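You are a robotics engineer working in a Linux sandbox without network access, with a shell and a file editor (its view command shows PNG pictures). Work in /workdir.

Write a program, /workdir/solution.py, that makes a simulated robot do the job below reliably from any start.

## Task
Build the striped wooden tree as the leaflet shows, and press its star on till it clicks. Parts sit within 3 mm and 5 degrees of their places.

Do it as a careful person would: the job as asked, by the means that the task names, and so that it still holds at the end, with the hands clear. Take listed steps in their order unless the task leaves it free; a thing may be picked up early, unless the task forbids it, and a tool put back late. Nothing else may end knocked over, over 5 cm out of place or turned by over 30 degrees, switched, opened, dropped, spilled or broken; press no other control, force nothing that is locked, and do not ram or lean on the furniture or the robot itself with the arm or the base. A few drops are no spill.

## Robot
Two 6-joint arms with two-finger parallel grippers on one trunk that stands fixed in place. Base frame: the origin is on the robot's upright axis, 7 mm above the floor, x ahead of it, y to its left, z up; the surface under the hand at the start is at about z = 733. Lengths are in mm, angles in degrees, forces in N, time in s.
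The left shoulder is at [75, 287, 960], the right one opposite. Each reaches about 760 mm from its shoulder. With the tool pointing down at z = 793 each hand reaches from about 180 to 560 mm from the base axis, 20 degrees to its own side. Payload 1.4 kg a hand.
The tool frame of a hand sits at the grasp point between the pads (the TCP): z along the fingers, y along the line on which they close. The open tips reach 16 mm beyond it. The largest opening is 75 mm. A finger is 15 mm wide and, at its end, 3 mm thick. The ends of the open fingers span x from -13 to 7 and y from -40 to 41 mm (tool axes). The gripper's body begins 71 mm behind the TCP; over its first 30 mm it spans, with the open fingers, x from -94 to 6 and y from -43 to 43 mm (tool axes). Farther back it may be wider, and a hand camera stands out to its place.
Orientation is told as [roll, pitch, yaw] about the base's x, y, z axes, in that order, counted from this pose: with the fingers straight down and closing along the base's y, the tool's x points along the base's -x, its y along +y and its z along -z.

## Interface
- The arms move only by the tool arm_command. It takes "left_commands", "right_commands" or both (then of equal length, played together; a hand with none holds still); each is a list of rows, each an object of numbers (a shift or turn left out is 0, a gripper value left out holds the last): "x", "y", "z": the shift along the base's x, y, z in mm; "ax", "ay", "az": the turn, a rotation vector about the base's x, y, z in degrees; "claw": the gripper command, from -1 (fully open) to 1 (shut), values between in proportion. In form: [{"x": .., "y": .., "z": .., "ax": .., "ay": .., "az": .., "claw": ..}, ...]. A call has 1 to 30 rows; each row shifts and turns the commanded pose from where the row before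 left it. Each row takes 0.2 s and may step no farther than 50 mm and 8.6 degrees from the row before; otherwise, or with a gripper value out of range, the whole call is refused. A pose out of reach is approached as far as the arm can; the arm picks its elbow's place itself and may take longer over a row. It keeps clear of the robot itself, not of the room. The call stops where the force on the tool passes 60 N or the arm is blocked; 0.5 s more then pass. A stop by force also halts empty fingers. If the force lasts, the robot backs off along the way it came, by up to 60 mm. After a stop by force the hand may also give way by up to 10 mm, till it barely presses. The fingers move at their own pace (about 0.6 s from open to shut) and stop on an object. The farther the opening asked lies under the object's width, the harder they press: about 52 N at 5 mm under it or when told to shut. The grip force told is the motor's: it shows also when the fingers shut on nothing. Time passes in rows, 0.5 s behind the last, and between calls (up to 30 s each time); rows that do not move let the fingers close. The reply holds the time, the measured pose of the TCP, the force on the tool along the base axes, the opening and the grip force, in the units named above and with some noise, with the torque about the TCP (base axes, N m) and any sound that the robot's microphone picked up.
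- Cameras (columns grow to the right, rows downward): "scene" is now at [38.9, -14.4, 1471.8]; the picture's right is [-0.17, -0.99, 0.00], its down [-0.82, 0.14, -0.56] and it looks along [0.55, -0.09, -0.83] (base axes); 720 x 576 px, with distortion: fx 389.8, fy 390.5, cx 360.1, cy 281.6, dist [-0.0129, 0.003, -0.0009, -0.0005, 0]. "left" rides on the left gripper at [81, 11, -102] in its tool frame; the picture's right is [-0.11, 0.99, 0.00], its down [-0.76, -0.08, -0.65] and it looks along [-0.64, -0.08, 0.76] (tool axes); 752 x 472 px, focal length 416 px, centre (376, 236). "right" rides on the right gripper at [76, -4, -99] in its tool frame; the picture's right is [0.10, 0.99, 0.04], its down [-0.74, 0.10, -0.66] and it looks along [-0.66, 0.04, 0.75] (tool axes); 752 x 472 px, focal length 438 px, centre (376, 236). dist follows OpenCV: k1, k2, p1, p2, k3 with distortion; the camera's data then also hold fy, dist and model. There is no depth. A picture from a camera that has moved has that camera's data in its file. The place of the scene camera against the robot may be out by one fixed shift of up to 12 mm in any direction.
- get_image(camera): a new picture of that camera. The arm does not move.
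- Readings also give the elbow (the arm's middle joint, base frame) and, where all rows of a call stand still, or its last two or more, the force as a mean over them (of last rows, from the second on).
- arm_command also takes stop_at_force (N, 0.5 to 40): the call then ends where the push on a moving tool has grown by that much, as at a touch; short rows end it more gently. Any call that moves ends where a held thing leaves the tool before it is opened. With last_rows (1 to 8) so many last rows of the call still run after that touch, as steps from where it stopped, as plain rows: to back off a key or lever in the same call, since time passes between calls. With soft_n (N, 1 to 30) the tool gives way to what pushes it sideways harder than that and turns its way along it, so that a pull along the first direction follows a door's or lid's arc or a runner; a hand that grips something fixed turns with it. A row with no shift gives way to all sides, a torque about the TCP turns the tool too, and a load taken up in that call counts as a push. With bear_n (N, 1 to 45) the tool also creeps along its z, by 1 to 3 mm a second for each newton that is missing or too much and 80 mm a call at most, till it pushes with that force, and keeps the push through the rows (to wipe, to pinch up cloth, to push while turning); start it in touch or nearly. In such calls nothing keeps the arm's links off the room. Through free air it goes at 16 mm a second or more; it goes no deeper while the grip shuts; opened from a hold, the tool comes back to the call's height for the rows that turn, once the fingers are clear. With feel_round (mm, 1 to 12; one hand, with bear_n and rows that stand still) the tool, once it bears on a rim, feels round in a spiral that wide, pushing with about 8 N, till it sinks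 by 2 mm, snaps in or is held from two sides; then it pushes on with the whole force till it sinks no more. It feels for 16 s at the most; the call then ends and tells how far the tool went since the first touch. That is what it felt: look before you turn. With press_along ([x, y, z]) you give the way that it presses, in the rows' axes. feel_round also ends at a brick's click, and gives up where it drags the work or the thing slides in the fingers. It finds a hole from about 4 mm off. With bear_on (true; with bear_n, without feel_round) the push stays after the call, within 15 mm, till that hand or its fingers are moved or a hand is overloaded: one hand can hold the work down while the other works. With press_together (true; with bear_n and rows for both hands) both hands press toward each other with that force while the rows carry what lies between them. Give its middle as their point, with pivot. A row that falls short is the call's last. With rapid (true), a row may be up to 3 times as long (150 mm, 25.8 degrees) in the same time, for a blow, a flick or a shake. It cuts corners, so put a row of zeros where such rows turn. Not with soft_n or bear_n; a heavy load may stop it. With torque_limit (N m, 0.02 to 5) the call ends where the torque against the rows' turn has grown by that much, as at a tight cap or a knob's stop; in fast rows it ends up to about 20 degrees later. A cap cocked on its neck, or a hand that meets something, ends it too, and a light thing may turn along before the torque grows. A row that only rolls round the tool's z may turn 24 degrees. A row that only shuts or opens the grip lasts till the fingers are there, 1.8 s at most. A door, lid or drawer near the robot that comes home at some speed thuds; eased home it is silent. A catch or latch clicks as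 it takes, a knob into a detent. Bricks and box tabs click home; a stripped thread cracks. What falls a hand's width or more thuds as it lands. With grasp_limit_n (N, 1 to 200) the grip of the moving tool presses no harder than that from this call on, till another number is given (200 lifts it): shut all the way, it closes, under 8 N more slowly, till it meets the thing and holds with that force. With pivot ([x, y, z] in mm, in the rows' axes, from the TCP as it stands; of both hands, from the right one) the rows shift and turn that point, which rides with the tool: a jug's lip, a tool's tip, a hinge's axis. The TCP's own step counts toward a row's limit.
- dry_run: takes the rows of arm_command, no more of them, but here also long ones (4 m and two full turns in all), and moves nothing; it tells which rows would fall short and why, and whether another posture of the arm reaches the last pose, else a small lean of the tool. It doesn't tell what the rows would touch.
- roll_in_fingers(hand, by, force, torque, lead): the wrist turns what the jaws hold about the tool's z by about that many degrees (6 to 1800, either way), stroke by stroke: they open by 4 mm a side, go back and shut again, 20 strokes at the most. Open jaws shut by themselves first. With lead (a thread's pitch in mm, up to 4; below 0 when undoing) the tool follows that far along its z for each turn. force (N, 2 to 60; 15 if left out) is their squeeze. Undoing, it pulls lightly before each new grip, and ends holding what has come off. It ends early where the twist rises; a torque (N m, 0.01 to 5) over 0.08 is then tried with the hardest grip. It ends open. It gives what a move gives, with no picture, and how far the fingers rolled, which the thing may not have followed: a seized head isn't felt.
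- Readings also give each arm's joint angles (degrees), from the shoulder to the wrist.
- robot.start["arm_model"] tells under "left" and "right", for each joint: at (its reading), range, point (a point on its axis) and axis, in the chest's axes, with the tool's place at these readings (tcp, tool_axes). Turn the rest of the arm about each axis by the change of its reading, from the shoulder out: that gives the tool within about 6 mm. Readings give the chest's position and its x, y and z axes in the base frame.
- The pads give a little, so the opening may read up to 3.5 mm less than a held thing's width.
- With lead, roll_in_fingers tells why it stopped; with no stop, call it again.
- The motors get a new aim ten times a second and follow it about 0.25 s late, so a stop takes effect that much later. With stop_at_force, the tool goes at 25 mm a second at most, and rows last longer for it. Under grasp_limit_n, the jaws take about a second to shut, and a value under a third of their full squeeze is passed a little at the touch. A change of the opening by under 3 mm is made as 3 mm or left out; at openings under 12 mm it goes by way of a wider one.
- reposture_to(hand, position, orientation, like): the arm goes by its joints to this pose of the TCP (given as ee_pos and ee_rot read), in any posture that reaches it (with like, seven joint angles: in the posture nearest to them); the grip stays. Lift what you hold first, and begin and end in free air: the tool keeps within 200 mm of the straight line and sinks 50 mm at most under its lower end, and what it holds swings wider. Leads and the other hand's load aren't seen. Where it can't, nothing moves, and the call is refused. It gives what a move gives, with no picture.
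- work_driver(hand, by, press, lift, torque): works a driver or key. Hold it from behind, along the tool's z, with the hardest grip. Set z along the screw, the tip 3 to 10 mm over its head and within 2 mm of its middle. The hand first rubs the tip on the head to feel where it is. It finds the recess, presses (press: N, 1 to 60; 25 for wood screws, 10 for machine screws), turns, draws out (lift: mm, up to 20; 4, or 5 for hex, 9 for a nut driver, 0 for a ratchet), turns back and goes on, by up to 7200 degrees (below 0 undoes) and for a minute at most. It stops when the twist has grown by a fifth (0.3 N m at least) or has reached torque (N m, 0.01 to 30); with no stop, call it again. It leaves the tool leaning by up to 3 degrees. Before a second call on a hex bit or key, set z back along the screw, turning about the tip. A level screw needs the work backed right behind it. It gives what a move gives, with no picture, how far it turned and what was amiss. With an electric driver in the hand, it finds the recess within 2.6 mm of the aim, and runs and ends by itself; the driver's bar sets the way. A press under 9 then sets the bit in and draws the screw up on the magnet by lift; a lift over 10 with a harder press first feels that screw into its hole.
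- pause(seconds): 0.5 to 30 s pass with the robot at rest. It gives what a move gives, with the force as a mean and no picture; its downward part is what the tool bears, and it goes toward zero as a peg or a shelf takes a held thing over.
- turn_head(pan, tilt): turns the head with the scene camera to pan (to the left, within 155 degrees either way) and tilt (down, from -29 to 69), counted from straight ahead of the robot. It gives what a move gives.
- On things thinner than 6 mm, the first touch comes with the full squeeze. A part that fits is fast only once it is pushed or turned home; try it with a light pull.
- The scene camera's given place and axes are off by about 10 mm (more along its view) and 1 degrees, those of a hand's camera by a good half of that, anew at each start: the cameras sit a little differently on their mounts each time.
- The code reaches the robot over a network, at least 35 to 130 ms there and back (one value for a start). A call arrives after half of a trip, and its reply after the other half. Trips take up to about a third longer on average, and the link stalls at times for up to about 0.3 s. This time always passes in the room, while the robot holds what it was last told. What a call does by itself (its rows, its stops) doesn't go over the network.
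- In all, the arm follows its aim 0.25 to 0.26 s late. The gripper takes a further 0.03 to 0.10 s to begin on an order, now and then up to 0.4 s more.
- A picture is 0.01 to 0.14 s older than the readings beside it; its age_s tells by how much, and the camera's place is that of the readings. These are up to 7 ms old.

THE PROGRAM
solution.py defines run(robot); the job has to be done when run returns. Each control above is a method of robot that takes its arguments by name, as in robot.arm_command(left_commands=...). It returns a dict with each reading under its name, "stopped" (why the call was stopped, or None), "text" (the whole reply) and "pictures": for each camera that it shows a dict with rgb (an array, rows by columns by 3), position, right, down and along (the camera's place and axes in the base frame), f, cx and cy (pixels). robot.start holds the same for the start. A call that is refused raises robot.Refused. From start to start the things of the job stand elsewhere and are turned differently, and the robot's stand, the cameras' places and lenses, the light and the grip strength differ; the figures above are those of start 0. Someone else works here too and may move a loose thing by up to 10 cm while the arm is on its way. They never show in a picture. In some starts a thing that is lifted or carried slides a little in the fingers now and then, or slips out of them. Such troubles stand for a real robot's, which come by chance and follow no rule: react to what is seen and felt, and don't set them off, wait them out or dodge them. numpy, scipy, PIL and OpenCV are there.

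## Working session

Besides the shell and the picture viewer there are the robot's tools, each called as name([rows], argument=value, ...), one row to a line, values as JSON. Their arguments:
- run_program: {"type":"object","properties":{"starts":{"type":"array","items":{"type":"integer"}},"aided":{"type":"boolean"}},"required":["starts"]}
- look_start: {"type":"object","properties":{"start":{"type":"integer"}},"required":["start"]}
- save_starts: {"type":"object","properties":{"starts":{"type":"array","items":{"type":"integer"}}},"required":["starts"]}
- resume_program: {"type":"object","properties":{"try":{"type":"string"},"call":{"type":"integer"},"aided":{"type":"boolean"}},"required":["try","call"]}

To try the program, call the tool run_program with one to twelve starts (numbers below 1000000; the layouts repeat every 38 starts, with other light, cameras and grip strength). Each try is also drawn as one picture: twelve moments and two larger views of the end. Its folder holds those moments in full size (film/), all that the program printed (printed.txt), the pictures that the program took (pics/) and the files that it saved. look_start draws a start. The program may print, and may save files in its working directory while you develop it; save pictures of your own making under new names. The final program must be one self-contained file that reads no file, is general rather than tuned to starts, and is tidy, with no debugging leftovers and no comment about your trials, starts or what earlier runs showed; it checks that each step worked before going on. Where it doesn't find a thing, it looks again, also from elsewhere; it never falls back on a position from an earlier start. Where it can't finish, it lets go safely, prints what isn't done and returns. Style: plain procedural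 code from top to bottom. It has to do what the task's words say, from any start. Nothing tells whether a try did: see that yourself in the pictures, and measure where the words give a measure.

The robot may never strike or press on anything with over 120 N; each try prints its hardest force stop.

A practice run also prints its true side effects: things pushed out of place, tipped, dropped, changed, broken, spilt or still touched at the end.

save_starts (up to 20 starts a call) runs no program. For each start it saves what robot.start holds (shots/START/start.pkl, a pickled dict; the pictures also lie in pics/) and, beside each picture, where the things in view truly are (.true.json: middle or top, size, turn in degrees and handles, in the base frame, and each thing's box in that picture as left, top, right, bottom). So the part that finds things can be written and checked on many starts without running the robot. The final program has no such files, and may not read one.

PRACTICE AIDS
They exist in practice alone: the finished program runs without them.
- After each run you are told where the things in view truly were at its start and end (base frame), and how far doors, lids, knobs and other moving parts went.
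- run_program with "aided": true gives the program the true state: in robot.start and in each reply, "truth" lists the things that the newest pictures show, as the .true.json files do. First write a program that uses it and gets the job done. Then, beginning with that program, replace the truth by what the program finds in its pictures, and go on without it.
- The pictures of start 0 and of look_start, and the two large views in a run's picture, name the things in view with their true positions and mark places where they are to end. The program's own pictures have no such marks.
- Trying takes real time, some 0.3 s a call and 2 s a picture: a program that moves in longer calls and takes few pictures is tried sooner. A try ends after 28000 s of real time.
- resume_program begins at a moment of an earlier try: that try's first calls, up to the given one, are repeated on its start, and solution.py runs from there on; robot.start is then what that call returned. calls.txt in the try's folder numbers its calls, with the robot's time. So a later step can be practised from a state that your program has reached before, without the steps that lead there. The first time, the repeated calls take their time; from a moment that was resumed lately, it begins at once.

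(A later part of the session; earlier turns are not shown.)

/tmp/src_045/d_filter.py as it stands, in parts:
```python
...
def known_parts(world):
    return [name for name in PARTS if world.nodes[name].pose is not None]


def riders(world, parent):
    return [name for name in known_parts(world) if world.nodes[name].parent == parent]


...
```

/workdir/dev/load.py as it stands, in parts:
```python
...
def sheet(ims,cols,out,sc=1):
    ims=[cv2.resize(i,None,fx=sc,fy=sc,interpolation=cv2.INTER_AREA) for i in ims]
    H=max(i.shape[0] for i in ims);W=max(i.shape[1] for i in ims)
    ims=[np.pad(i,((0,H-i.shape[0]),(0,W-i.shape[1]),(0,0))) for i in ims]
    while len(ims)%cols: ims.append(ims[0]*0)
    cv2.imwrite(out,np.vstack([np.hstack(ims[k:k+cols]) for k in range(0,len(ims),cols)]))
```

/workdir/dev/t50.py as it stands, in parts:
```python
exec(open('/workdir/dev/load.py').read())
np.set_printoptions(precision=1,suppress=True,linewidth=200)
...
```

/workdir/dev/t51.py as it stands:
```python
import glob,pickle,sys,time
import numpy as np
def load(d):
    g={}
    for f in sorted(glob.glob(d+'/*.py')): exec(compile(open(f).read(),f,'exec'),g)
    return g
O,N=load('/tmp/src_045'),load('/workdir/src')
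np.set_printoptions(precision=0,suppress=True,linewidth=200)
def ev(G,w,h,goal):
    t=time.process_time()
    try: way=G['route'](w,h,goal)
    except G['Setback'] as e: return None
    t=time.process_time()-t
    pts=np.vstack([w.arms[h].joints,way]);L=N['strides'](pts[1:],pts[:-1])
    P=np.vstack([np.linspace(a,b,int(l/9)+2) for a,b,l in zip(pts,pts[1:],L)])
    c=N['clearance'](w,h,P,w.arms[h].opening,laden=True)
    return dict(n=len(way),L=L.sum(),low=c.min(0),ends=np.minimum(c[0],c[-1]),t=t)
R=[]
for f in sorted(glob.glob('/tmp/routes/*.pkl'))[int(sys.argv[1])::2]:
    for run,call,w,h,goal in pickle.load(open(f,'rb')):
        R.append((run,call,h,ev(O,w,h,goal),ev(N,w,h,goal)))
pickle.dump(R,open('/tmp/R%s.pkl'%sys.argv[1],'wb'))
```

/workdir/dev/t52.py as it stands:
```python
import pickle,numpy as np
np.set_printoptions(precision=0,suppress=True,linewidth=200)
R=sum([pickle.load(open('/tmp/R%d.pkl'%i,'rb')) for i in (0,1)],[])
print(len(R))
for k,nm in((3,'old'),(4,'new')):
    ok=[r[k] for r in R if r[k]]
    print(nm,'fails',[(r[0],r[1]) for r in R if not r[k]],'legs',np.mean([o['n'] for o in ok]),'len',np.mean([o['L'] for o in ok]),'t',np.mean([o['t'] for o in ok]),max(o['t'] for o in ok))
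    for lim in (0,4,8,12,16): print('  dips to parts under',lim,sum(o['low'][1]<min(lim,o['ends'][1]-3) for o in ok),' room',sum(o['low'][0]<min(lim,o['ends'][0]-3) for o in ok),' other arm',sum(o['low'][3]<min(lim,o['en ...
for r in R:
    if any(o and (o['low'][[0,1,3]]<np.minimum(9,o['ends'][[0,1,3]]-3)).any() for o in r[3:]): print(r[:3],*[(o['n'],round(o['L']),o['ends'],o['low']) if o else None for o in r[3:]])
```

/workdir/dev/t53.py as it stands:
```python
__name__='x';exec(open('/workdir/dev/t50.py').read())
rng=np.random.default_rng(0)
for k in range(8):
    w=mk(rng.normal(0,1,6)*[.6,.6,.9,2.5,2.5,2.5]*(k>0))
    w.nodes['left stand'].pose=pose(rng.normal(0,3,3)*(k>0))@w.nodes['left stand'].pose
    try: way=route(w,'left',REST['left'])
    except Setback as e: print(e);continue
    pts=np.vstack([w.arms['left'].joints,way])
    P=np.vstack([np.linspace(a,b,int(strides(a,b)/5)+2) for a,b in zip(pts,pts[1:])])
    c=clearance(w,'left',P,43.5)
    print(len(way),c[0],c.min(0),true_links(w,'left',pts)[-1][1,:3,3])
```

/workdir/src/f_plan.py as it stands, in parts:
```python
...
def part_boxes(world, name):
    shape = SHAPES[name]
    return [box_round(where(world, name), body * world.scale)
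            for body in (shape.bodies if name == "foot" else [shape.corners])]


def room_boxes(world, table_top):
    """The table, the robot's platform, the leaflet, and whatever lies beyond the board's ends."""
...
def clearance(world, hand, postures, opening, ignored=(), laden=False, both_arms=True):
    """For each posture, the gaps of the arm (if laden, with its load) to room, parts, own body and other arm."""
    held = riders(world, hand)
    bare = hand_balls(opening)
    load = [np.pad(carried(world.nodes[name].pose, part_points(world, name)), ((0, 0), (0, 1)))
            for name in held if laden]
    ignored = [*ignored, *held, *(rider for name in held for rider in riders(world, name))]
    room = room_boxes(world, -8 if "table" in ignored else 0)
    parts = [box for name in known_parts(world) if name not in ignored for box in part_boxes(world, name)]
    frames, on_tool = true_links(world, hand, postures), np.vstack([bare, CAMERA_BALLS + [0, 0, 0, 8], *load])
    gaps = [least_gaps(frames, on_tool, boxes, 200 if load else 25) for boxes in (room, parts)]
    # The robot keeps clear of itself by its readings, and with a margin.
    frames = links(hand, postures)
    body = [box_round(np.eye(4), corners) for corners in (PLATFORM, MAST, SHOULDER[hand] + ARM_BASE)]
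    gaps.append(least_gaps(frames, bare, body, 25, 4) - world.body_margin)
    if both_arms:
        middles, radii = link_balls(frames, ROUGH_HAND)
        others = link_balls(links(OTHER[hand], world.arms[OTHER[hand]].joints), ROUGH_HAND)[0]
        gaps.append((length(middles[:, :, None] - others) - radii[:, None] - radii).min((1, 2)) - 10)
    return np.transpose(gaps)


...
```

View /workdir/dev/a.png

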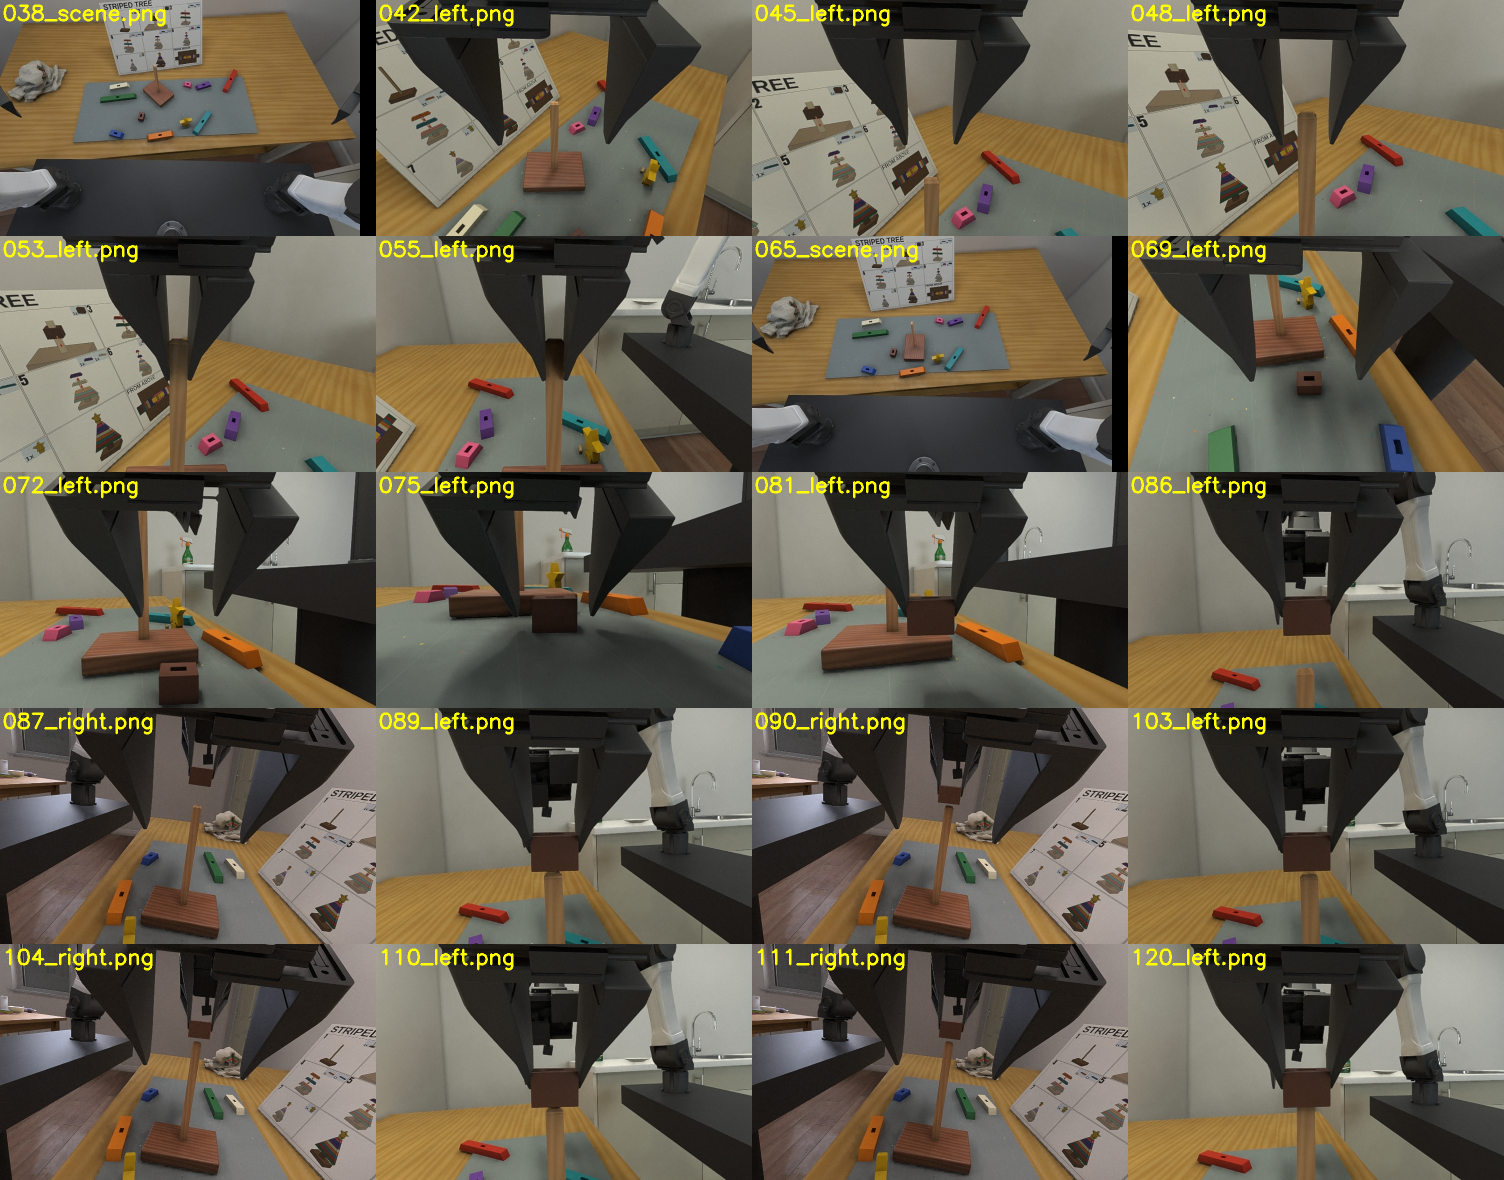

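View /workdir/dev/b.png

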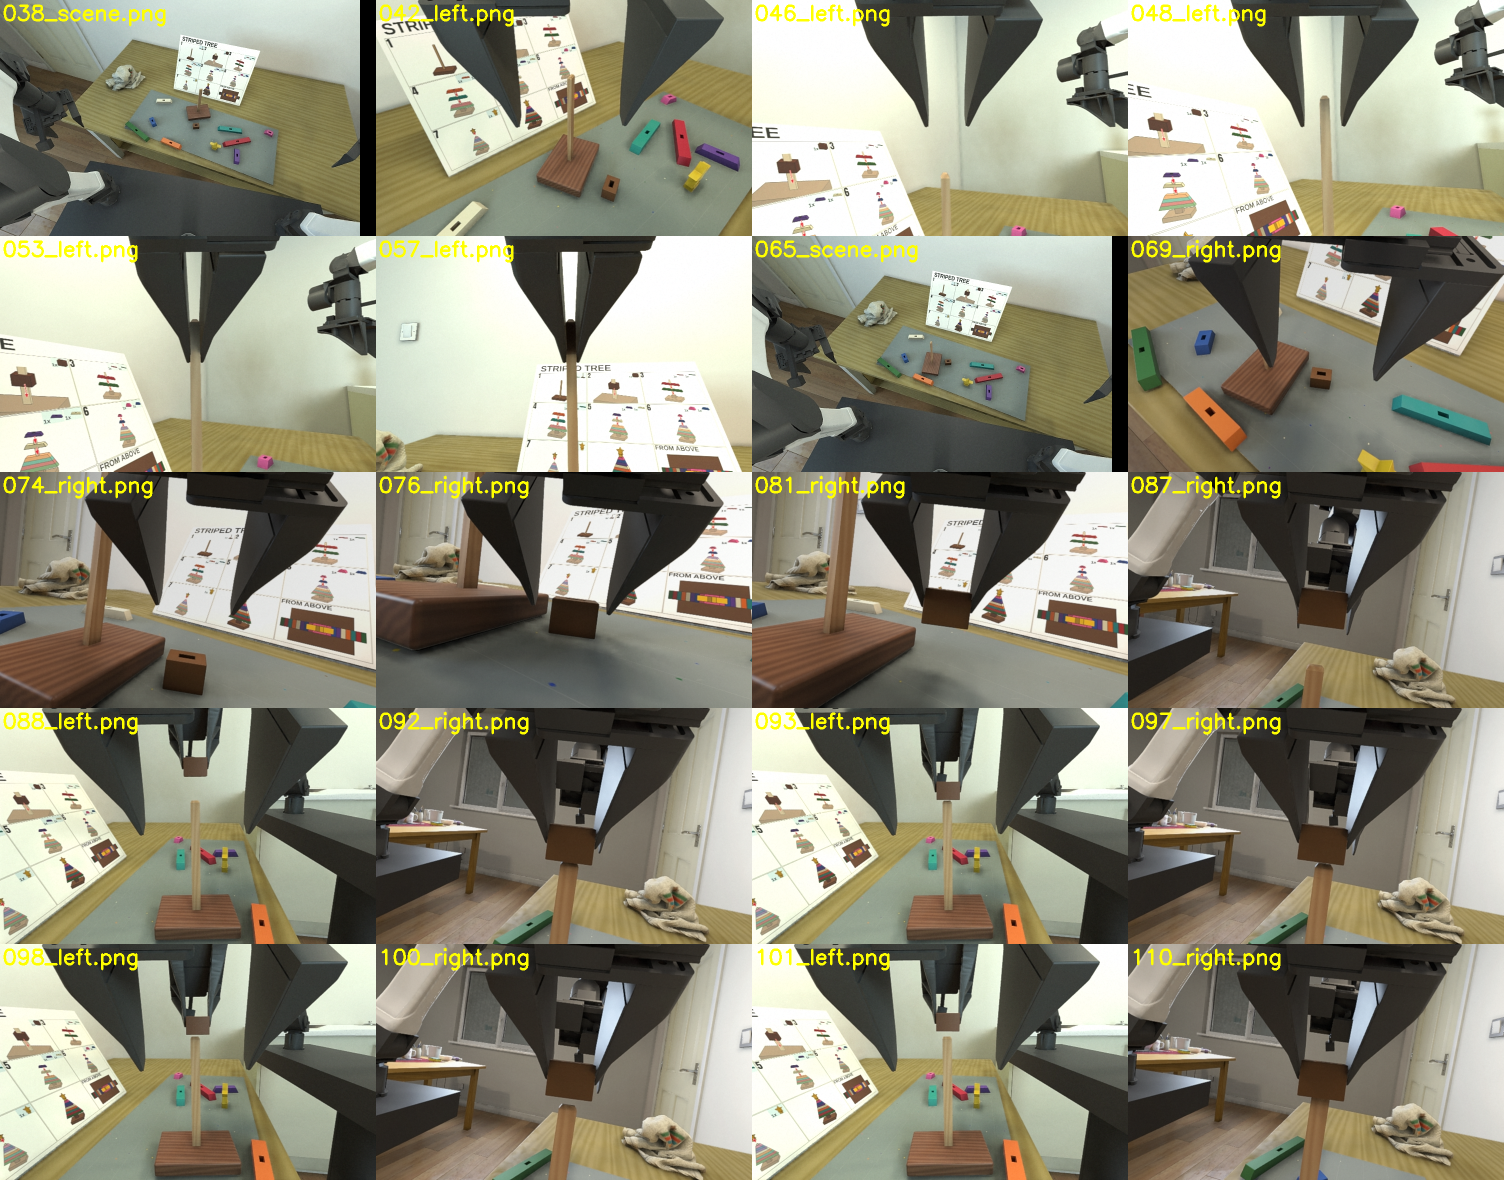

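```bash
cd /workdir && python - <<'EOF'
exec(open('/workdir/dev/load.py').read())
ims=[]
for s,(cx,cy) in((387,(326,275)),(395,(362,305))):
    row=[]
    for p in sorted(glob.glob(f'runs/045_start{s}/pics/*scene.png'))[3:]:
        im=cv2.resize(cv2.imread(p)[cy-60:cy+60,cx-45:cx+45],None,fx=2,fy=2,interpolation=cv2.INTER_CUBIC)
        cv2.line(im,(90,200),(90,240),(0,0,255),1);cv2.line(im,(0,160),(30,160),(0,0,255),1)
        cv2.putText(im,'%d %s'%(s,os.path.basename(p)[:3]),(3,16),0,.55,(0,255,255),2);row.append(im)
    while len(row)%8: row.append(row[0]*0)
    ims+=row
sheet(ims,8,'dev/a.png')
EOF
ls runs/045_start387/pics | grep png | awk -F_ '$1>=400' | tr '\n' ' '; echo;  ls runs/045_start395/pics | grep png | awk -F_ '$1>=116 && $1<300' | tr '\n' ' '
```

```text
402_right.png 408_scene.png 411_left.png 414_left.png 416_left.png 421_left.png 426_left.png 427_right.png 434_left.png 435_right.png 438_left.png 439_right.png 443_right.png 448_scene.png 451_right.png 454_right.png 456_right.png 461_right.png 466_right.png 467_left.png 471_right.png 472_left.png 474_right.png 475_left.png 479_left.png 483_scene.png 486_right.png 489_right.png 491_right.png 495_right.png 499_right.png 500_left.png 505_right.png 506_left.png 509_right.png 510_left.png 513_right.png 514_left.png 518_left.png 
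116_scene.png 118_right.png 119_left.png 127_right.png 128_left.png 135_right.png 136_left.png 140_right.png 141_left.png 148_left.png 154_scene.png 157_left.png 160_left.png 163_left.png 166_left.png 171_left.png 172_right.png 179_left.png 180_right.png 183_left.png 184_right.png 188_left.png 189_right.png 197_right.png 202_scene.png 206_left.png 209_left.png 211_left.png 218_left.png 221_left.png 223_right.png 225_left.png 226_right.png 228_left.png 229_right.png 235_left.png 236_right.png 238_left.png 239_right.png 246_right.png 252_scene.png 256_left.png 259_left.png 261_left.png 273_scene.png 277_left.png 280_left.png 282_left.png 292_scene.png 296_left.png 299_left.png 
```

View /workdir/dev/a.png

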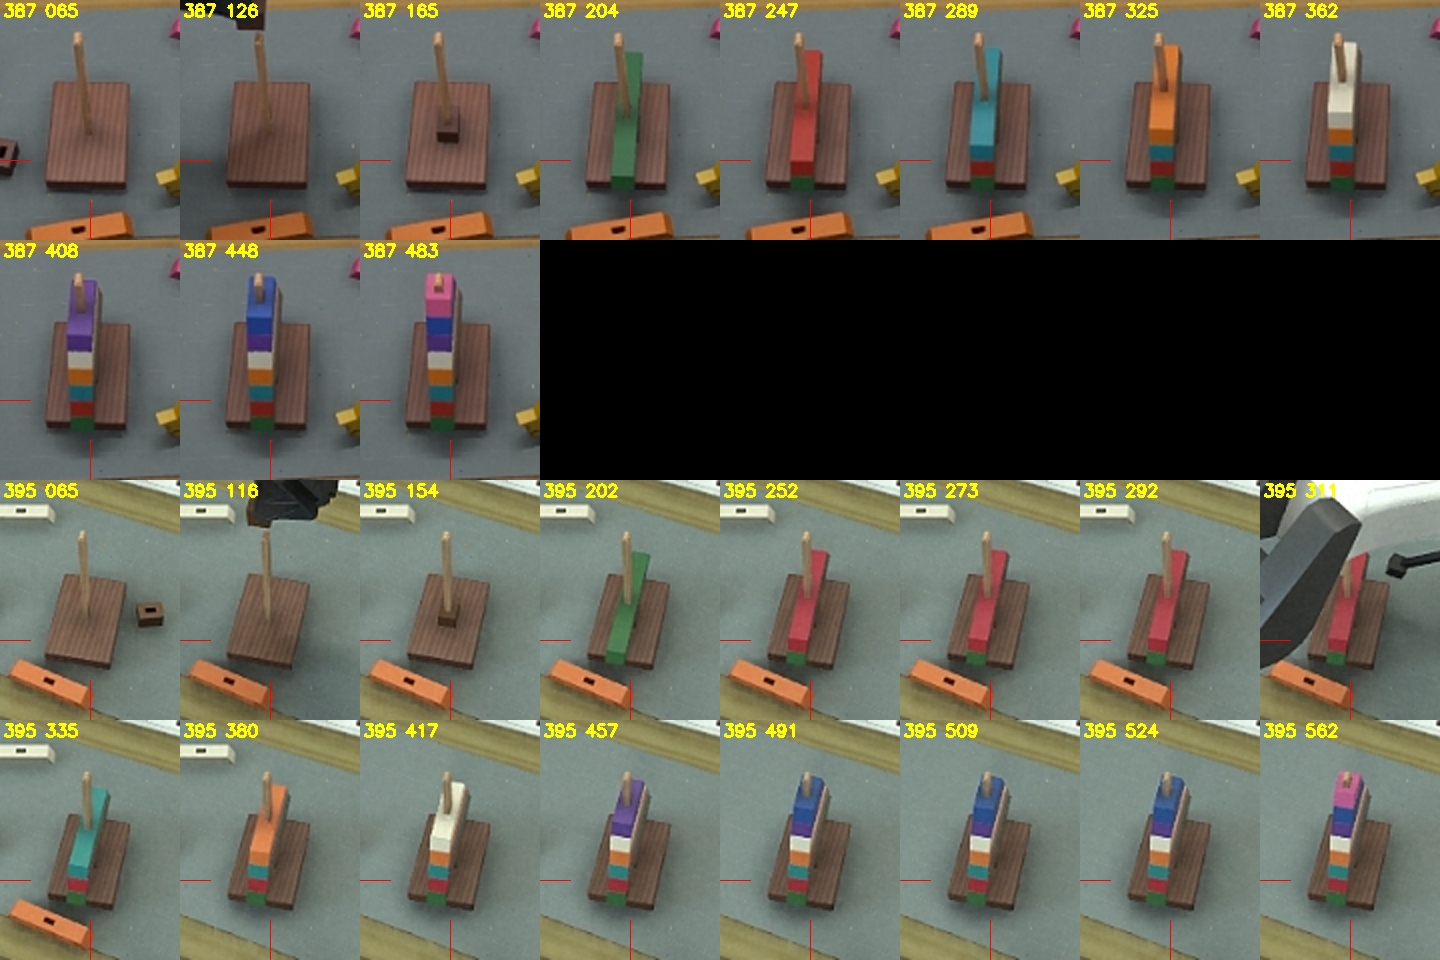

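```bash
cd /workdir && python - <<'EOF'
p='src/f_plan.py';s=open(p).read()
def rep(a,b):
    global s
    assert s.count(a)==1,a
    s=s.replace(a,b)
rep('''    """For each posture, the gaps of the arm (if laden, with its load) to room, parts, own body and other arm."""''',
    '''    """For each posture, how near the arm (if laden, with what it holds) comes to each kind of thing:
    the room, the tree, the loose parts, the robot's body and the other arm."""''')
rep('''    room = room_boxes(world, -8 if "table" in ignored else 0)
    parts = [box for name in known_parts(world) if name not in ignored for box in part_boxes(world, name)]
''','''    parts, tree = [name for name in known_parts(world) if name not in ignored], ["foot"] + riders(world, "foot")
    kinds = [room_boxes(world, -8 if "table" in ignored else 0),
             [box for name in parts if name in tree for box in part_boxes(world, name)],
             [box for name in parts if name not in tree for box in part_boxes(world, name)]]
''')
rep("for boxes in (room, parts)]","for boxes in kinds]")
open(p,'w').write(s)
EOF
sed -n 58,145p src/f_plan.py
sed -i "s/c=N\['clearance'\](w,h,P,w.arms\[h\].opening,laden=True)/c=N['clearance'](w,h,P,w.arms[h].opening,laden=True);c=np.c_[c[:,0],c[:,1:3].min(1),c[:,3:]]/" dev/t51.py
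export OMP_NUM_THREADS=1 OPENBLAS_NUM_THREADS=1; python dev/t51.py 0 & python dev/t51.py 1; wait; python dev/t52.py | sed 's/array//g' | head -40; python dev/t53.py
```

```text
            result[near] = np.minimum(result[near], (box_gaps(middles, box) - sizes)[:, first:].min(1))
    return result


def clearance(world, hand, postures, opening, ignored=(), laden=False, both_arms=True):
    """For each posture, how near the arm (if laden, with what it holds) comes to each kind of thing:
    the room, the tree, the loose parts, the robot's body and the other arm."""
    held = riders(world, hand)
    bare = hand_balls(opening)
    load = [np.pad(carried(world.nodes[name].pose, part_points(world, name)), ((0, 0), (0, 1)))
            for name in held if laden]
    ignored = [*ignored, *held, *(rider for name in held for rider in riders(world, name))]
    parts, tree = [name for name in known_parts(world) if name not in ignored], ["foot"] + riders(world, "foot")
    kinds = [room_boxes(world, -8 if "table" in ignored else 0),
             [box for name in parts if name in tree for box in part_boxes(world, name)],
             [box for name in parts if name not in tree for box in part_boxes(world, name)]]
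    frames, on_tool = true_links(world, hand, postures), np.vstack([bare, CAMERA_BALLS + [0, 0, 0, 8], *load])
    gaps = [least_gaps(frames, on_tool, boxes, 200 if load else 25) for boxes in kinds]
    # The robot keeps clear of itself by its readings, and with a margin.
    frames = links(hand, postures)
    body = [box_round(np.eye(4), corners) for corners in (PLATFORM, MAST, SHOULDER[hand] + ARM_BASE)]
    gaps.append(least_gaps(frames, bare, body, 25, 4) - world.body_margin)
    if both_arms:
        middles, radii = link_balls(frames, ROUGH_HAND)
        others = link_balls(links(OTHER[hand], world.arms[OTHER[hand]].joints), ROUGH_HAND)[0]
        gaps.append((length(middles[:, :, None] - others) - radii[:, None] - radii).min((1, 2)) - 10)
    return np.transpose(gaps)


def strides(postures, others):
    """Roughly how far the hand travels between postures."""
    return length((postures - others) * [7, 7, 6, 4, 3, 2])


def stations_for(world, hand, ends):
    """The two ends of a way, and postures by which the arm may get clear of them."""
    stations = [ends]
    for end, tool in zip(ends, true_links(world, hand, ends)[-1]):
        ways = grid((0, 50, -50, -130), (0, 50, 110, 185, 215, 260))[1:]
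        for back in (unit(tool[:2, 3] - SHOULDER[hand][:2]), -unit(tool[:2, X])):
            stations.append(readings_for(world, hand, shift(*np.outer(back, ways[:, 0]), ways[:, 1]) @ tool))
        for high in ((-12, 90, 75, 90), (-30, 100, 65, 90)):
            stations.append([[end[0], *high, roll] for roll in (0, end[5])])
        stations.append(end + np.pad(grid((-8, 8), (-10, -25)), ((0, 0), (0, 4))))
    return np.vstack(stations)


def clear_way(world, hand, stations, gaps, margin):
    """The shortest way by stations from the first to the second that keeps a margin between its ends; or None.

    Near an end the way may be tighter, but only toward what that end is close to."""
    usable = np.r_[True, True, (gaps[2:].min(1) > margin / 2) & (joint_room(stations[2:]) > 3)]
    stations, checked = stations[usable], set()
    costs = strides(stations[:, None], stations) + 60
    if riders(world, hand):  # carry low and over the board
        places = carried(inverse(world.board), true_links(world, hand, stations)[-1][:, :3, 3])
        costs += 3 * length(np.maximum(abs(places) - [*BOARD_HALF - 40, places[:2, Z].max()], 0))
    while True:
        total, before = dijkstra(costs, indices=1, return_predecessors=True)
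        if np.isinf(total[0]):
            return None
        path = [0]
        while path[-1] != 1:
            path.append(before[path[-1]])
        for i, j in [leg for leg in zip(path, path[1:]) if leg not in checked]:
            postures = np.linspace(stations[i], stations[j], int(costs[i, j] / min(18, 2 * margin)))
            from_ends = strides(postures[:, None], stations[:2])[..., None]
            wanted = (np.minimum(gaps[:2], 0.6 * gaps[:2]) - 1 + 0.08 * from_ends).min(1)
            found = clearance(world, hand, postures, world.arms[hand].opening, laden=True)
            if (found < np.minimum(wanted, margin)).any():
                costs[i, j] = costs[j, i] = np.inf
                break
            checked.add((i, j))
        else:
            return stations[path[1:]]


def route(world, hand, goal):
    """Postures that lead from where the arm is to the goal, as well clear of everything as may be."""
    stations = stations_for(world, hand, np.array([world.arms[hand].joints, goal]))
    gaps = clearance(world, hand, stations, world.arms[hand].opening, laden=True)
    if gaps[1].min() < -5 or joint_room(goal) < 0:
        raise Setback(f"the {hand} arm has no room where it is to go")
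    for margin in (25, 12, 4):
        way = clear_way(world, hand, stations, gaps, margin)
        if way is not None:
            return way
    raise Setback(f"the {hand} arm has no clear way")
2472
old fails [] legs 1.2698220064724919 len 499.32212507836033 t 0.05421857695873759 3.2092655289999925
  dips to parts under 0 0  room 0  other arm 0
  dips to parts under 4 0  room 0  other arm 0
  dips to parts under 8 2  room 0  other arm 0
  dips to parts under 12 14  room 0  other arm 0
  dips to parts under 16 48  room 1  other arm 1
new fails [] legs 1.2702265372168284 len 499.51034073248303 t 0.056085912002427046 3.5696880980000003
  dips to parts under 0 0  room 0  other arm 0
  dips to parts under 4 0  room 0  other arm 0
  dips to parts under 8 1  room 0  other arm 0
  dips to parts under 12 7  room 0  other arm 0
  dips to parts under 16 41  room 1  other arm 0
('040_start352', 56, 'left') (2, 453, ([ 44.,  30.,   8., 155.]), ([ 44.,   9.,   8., 155.])) (2, 455, ([ 44.,  30.,   8., 155.]), ([ 44.,  29.,   8., 155.]))
('040_start352', 79, 'left') (2, 867, ([60., 15., -1., 22.]), ([60.,  8., -1., 16.])) (2, 955, ([60., 15., -1., 22.]), ([60., 15., -1., 22.]))
('044_start373', 548, 'right') (1, 716, ([ 60.,  10.,  42., 263.]), ([ 60.,   7.,  42., 263.])) (1, 716, ([ 60.,  10.,  42., 263.]), ([ 60.,   7.,  42., 263.]))
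('044_start383', 122, 'left') (2, 731, ([60., 18., 42.,  5.]), ([60.,  8., 42.,  5.])) (2, 794, ([60., 18., 42.,  5.]), ([60., 16., 42.,  5.]))
('042_start359', 175, 'right') (1, 440, ([-39.,  30.,  42., 219.]), ([-39.,   8.,  42., 219.])) (2, 552, ([-39.,  30.,  42., 219.]), ([-39.,  21.,  42., 219.]))
2 [ 60.   24.5  60.  -12.8  77.3] [ 60.   22.7  60.  -12.8  77.3] [ 238.     6.9 1070.6]
2 [ 60.   28.   60.  -12.8  77.3] [ 60.   22.5  60.  -12.8  77.3] [ 237.2   11.6 1079.8]
2 [ 60.   21.7  60.  -12.8  77.3] [ 60.   21.6  60.  -12.8  77.3] [ 239.7    4.5 1062.4]
2 [ 60.   24.6  60.  -12.8  77.3] [ 60.   22.   60.  -12.8  77.3] [ 240.3    9.9 1075.5]
2 [ 60.   21.2  60.  -12.8  77.3] [ 60.   21.2  60.  -12.8  77.3] [ 240.2    6.3 1062.2]
2 [ 60.   24.2  60.  -12.8  77.3] [ 60.   24.1  60.  -12.8  77.3] [ 235.4   -5.1 1061.9]
2 [ 60.   25.4  60.  -12.8  77.3] [ 60.   18.5  60.  -12.8  77.3] [243.1 -13.1 987.6]
2 [ 60.   27.   60.  -12.8  77.3] [ 60.   26.8  60.  -12.8  77.3] [ 231.3    1.8 1066.2]
```

```bash
cd /workdir && cat src/*.py > solution.py && python -c "import solution" && cp solution.py /tmp/final_053.py && diff /tmp/final_045.py solution.py; awk 'length>120' solution.py | wc -l; rm -rf __pycache__
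```

```text
1043c1043,1044
<     """For each posture, how near the arm (if laden, with what it holds) comes to anything."""
---
>     """For each posture, how near the arm (if laden, with what it holds) comes to each kind of thing:
>     the room, the tree, the loose parts, the robot's body and the other arm."""
1049,1052c1050,1055
<     boxes = room_boxes(world, -8 if "table" in ignored else 0)
<     boxes += [box for name in known_parts(world) if name not in ignored for box in part_boxes(world, name)]
<     gaps = [least_gaps(true_links(world, hand, postures), np.vstack([bare, CAMERA_BALLS + [0, 0, 0, 8], *load]),
<                        boxes, 200 if load else 25)]
---
>     parts, tree = [name for name in known_parts(world) if name not in ignored], ["foot"] + riders(world, "foot")
>     kinds = [room_boxes(world, -8 if "table" in ignored else 0),
>              [box for name in parts if name in tree for box in part_boxes(world, name)],
>              [box for name in parts if name not in tree for box in part_boxes(world, name)]]
>     frames, on_tool = true_links(world, hand, postures), np.vstack([bare, CAMERA_BALLS + [0, 0, 0, 8], *load])
>     gaps = [least_gaps(frames, on_tool, boxes, 200 if load else 25) for boxes in kinds]
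1061c1064
<     return np.min(gaps, 0)
---
>     return np.transpose(gaps)
1083,1084c1086,1089
<     """The shortest way by stations from the first to the second that keeps a margin between its ends; or None."""
<     usable = np.r_[True, True, (gaps[2:] > margin / 2) & (joint_room(stations[2:]) > 3)]
---
>     """The shortest way by stations from the first to the second that keeps a margin between its ends; or None.
> 
>     Near an end the way may be tighter, but only toward what that end is close to."""
>     usable = np.r_[True, True, (gaps[2:].min(1) > margin / 2) & (joint_room(stations[2:]) > 3)]
1099c1104,1105
<             wanted = (np.minimum(gaps[:2], 0.6 * gaps[:2]) - 1 + 0.08 * strides(postures[:, None], stations[:2])).min(1)
---
>             from_ends = strides(postures[:, None], stations[:2])[..., None]
>             wanted = (np.minimum(gaps[:2], 0.6 * gaps[:2]) - 1 + 0.08 * from_ends).min(1)
1113c1119
<     if gaps[1] < -5 or joint_room(goal) < 0:
---
>     if gaps[1].min() < -5 or joint_room(goal) < 0:
1143c1149
<         gaps = clearance(world, hand, postures[room > 4], opening, **options)
---
>         gaps = clearance(world, hand, postures[room > 4], opening, **options).min(1)
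0
```

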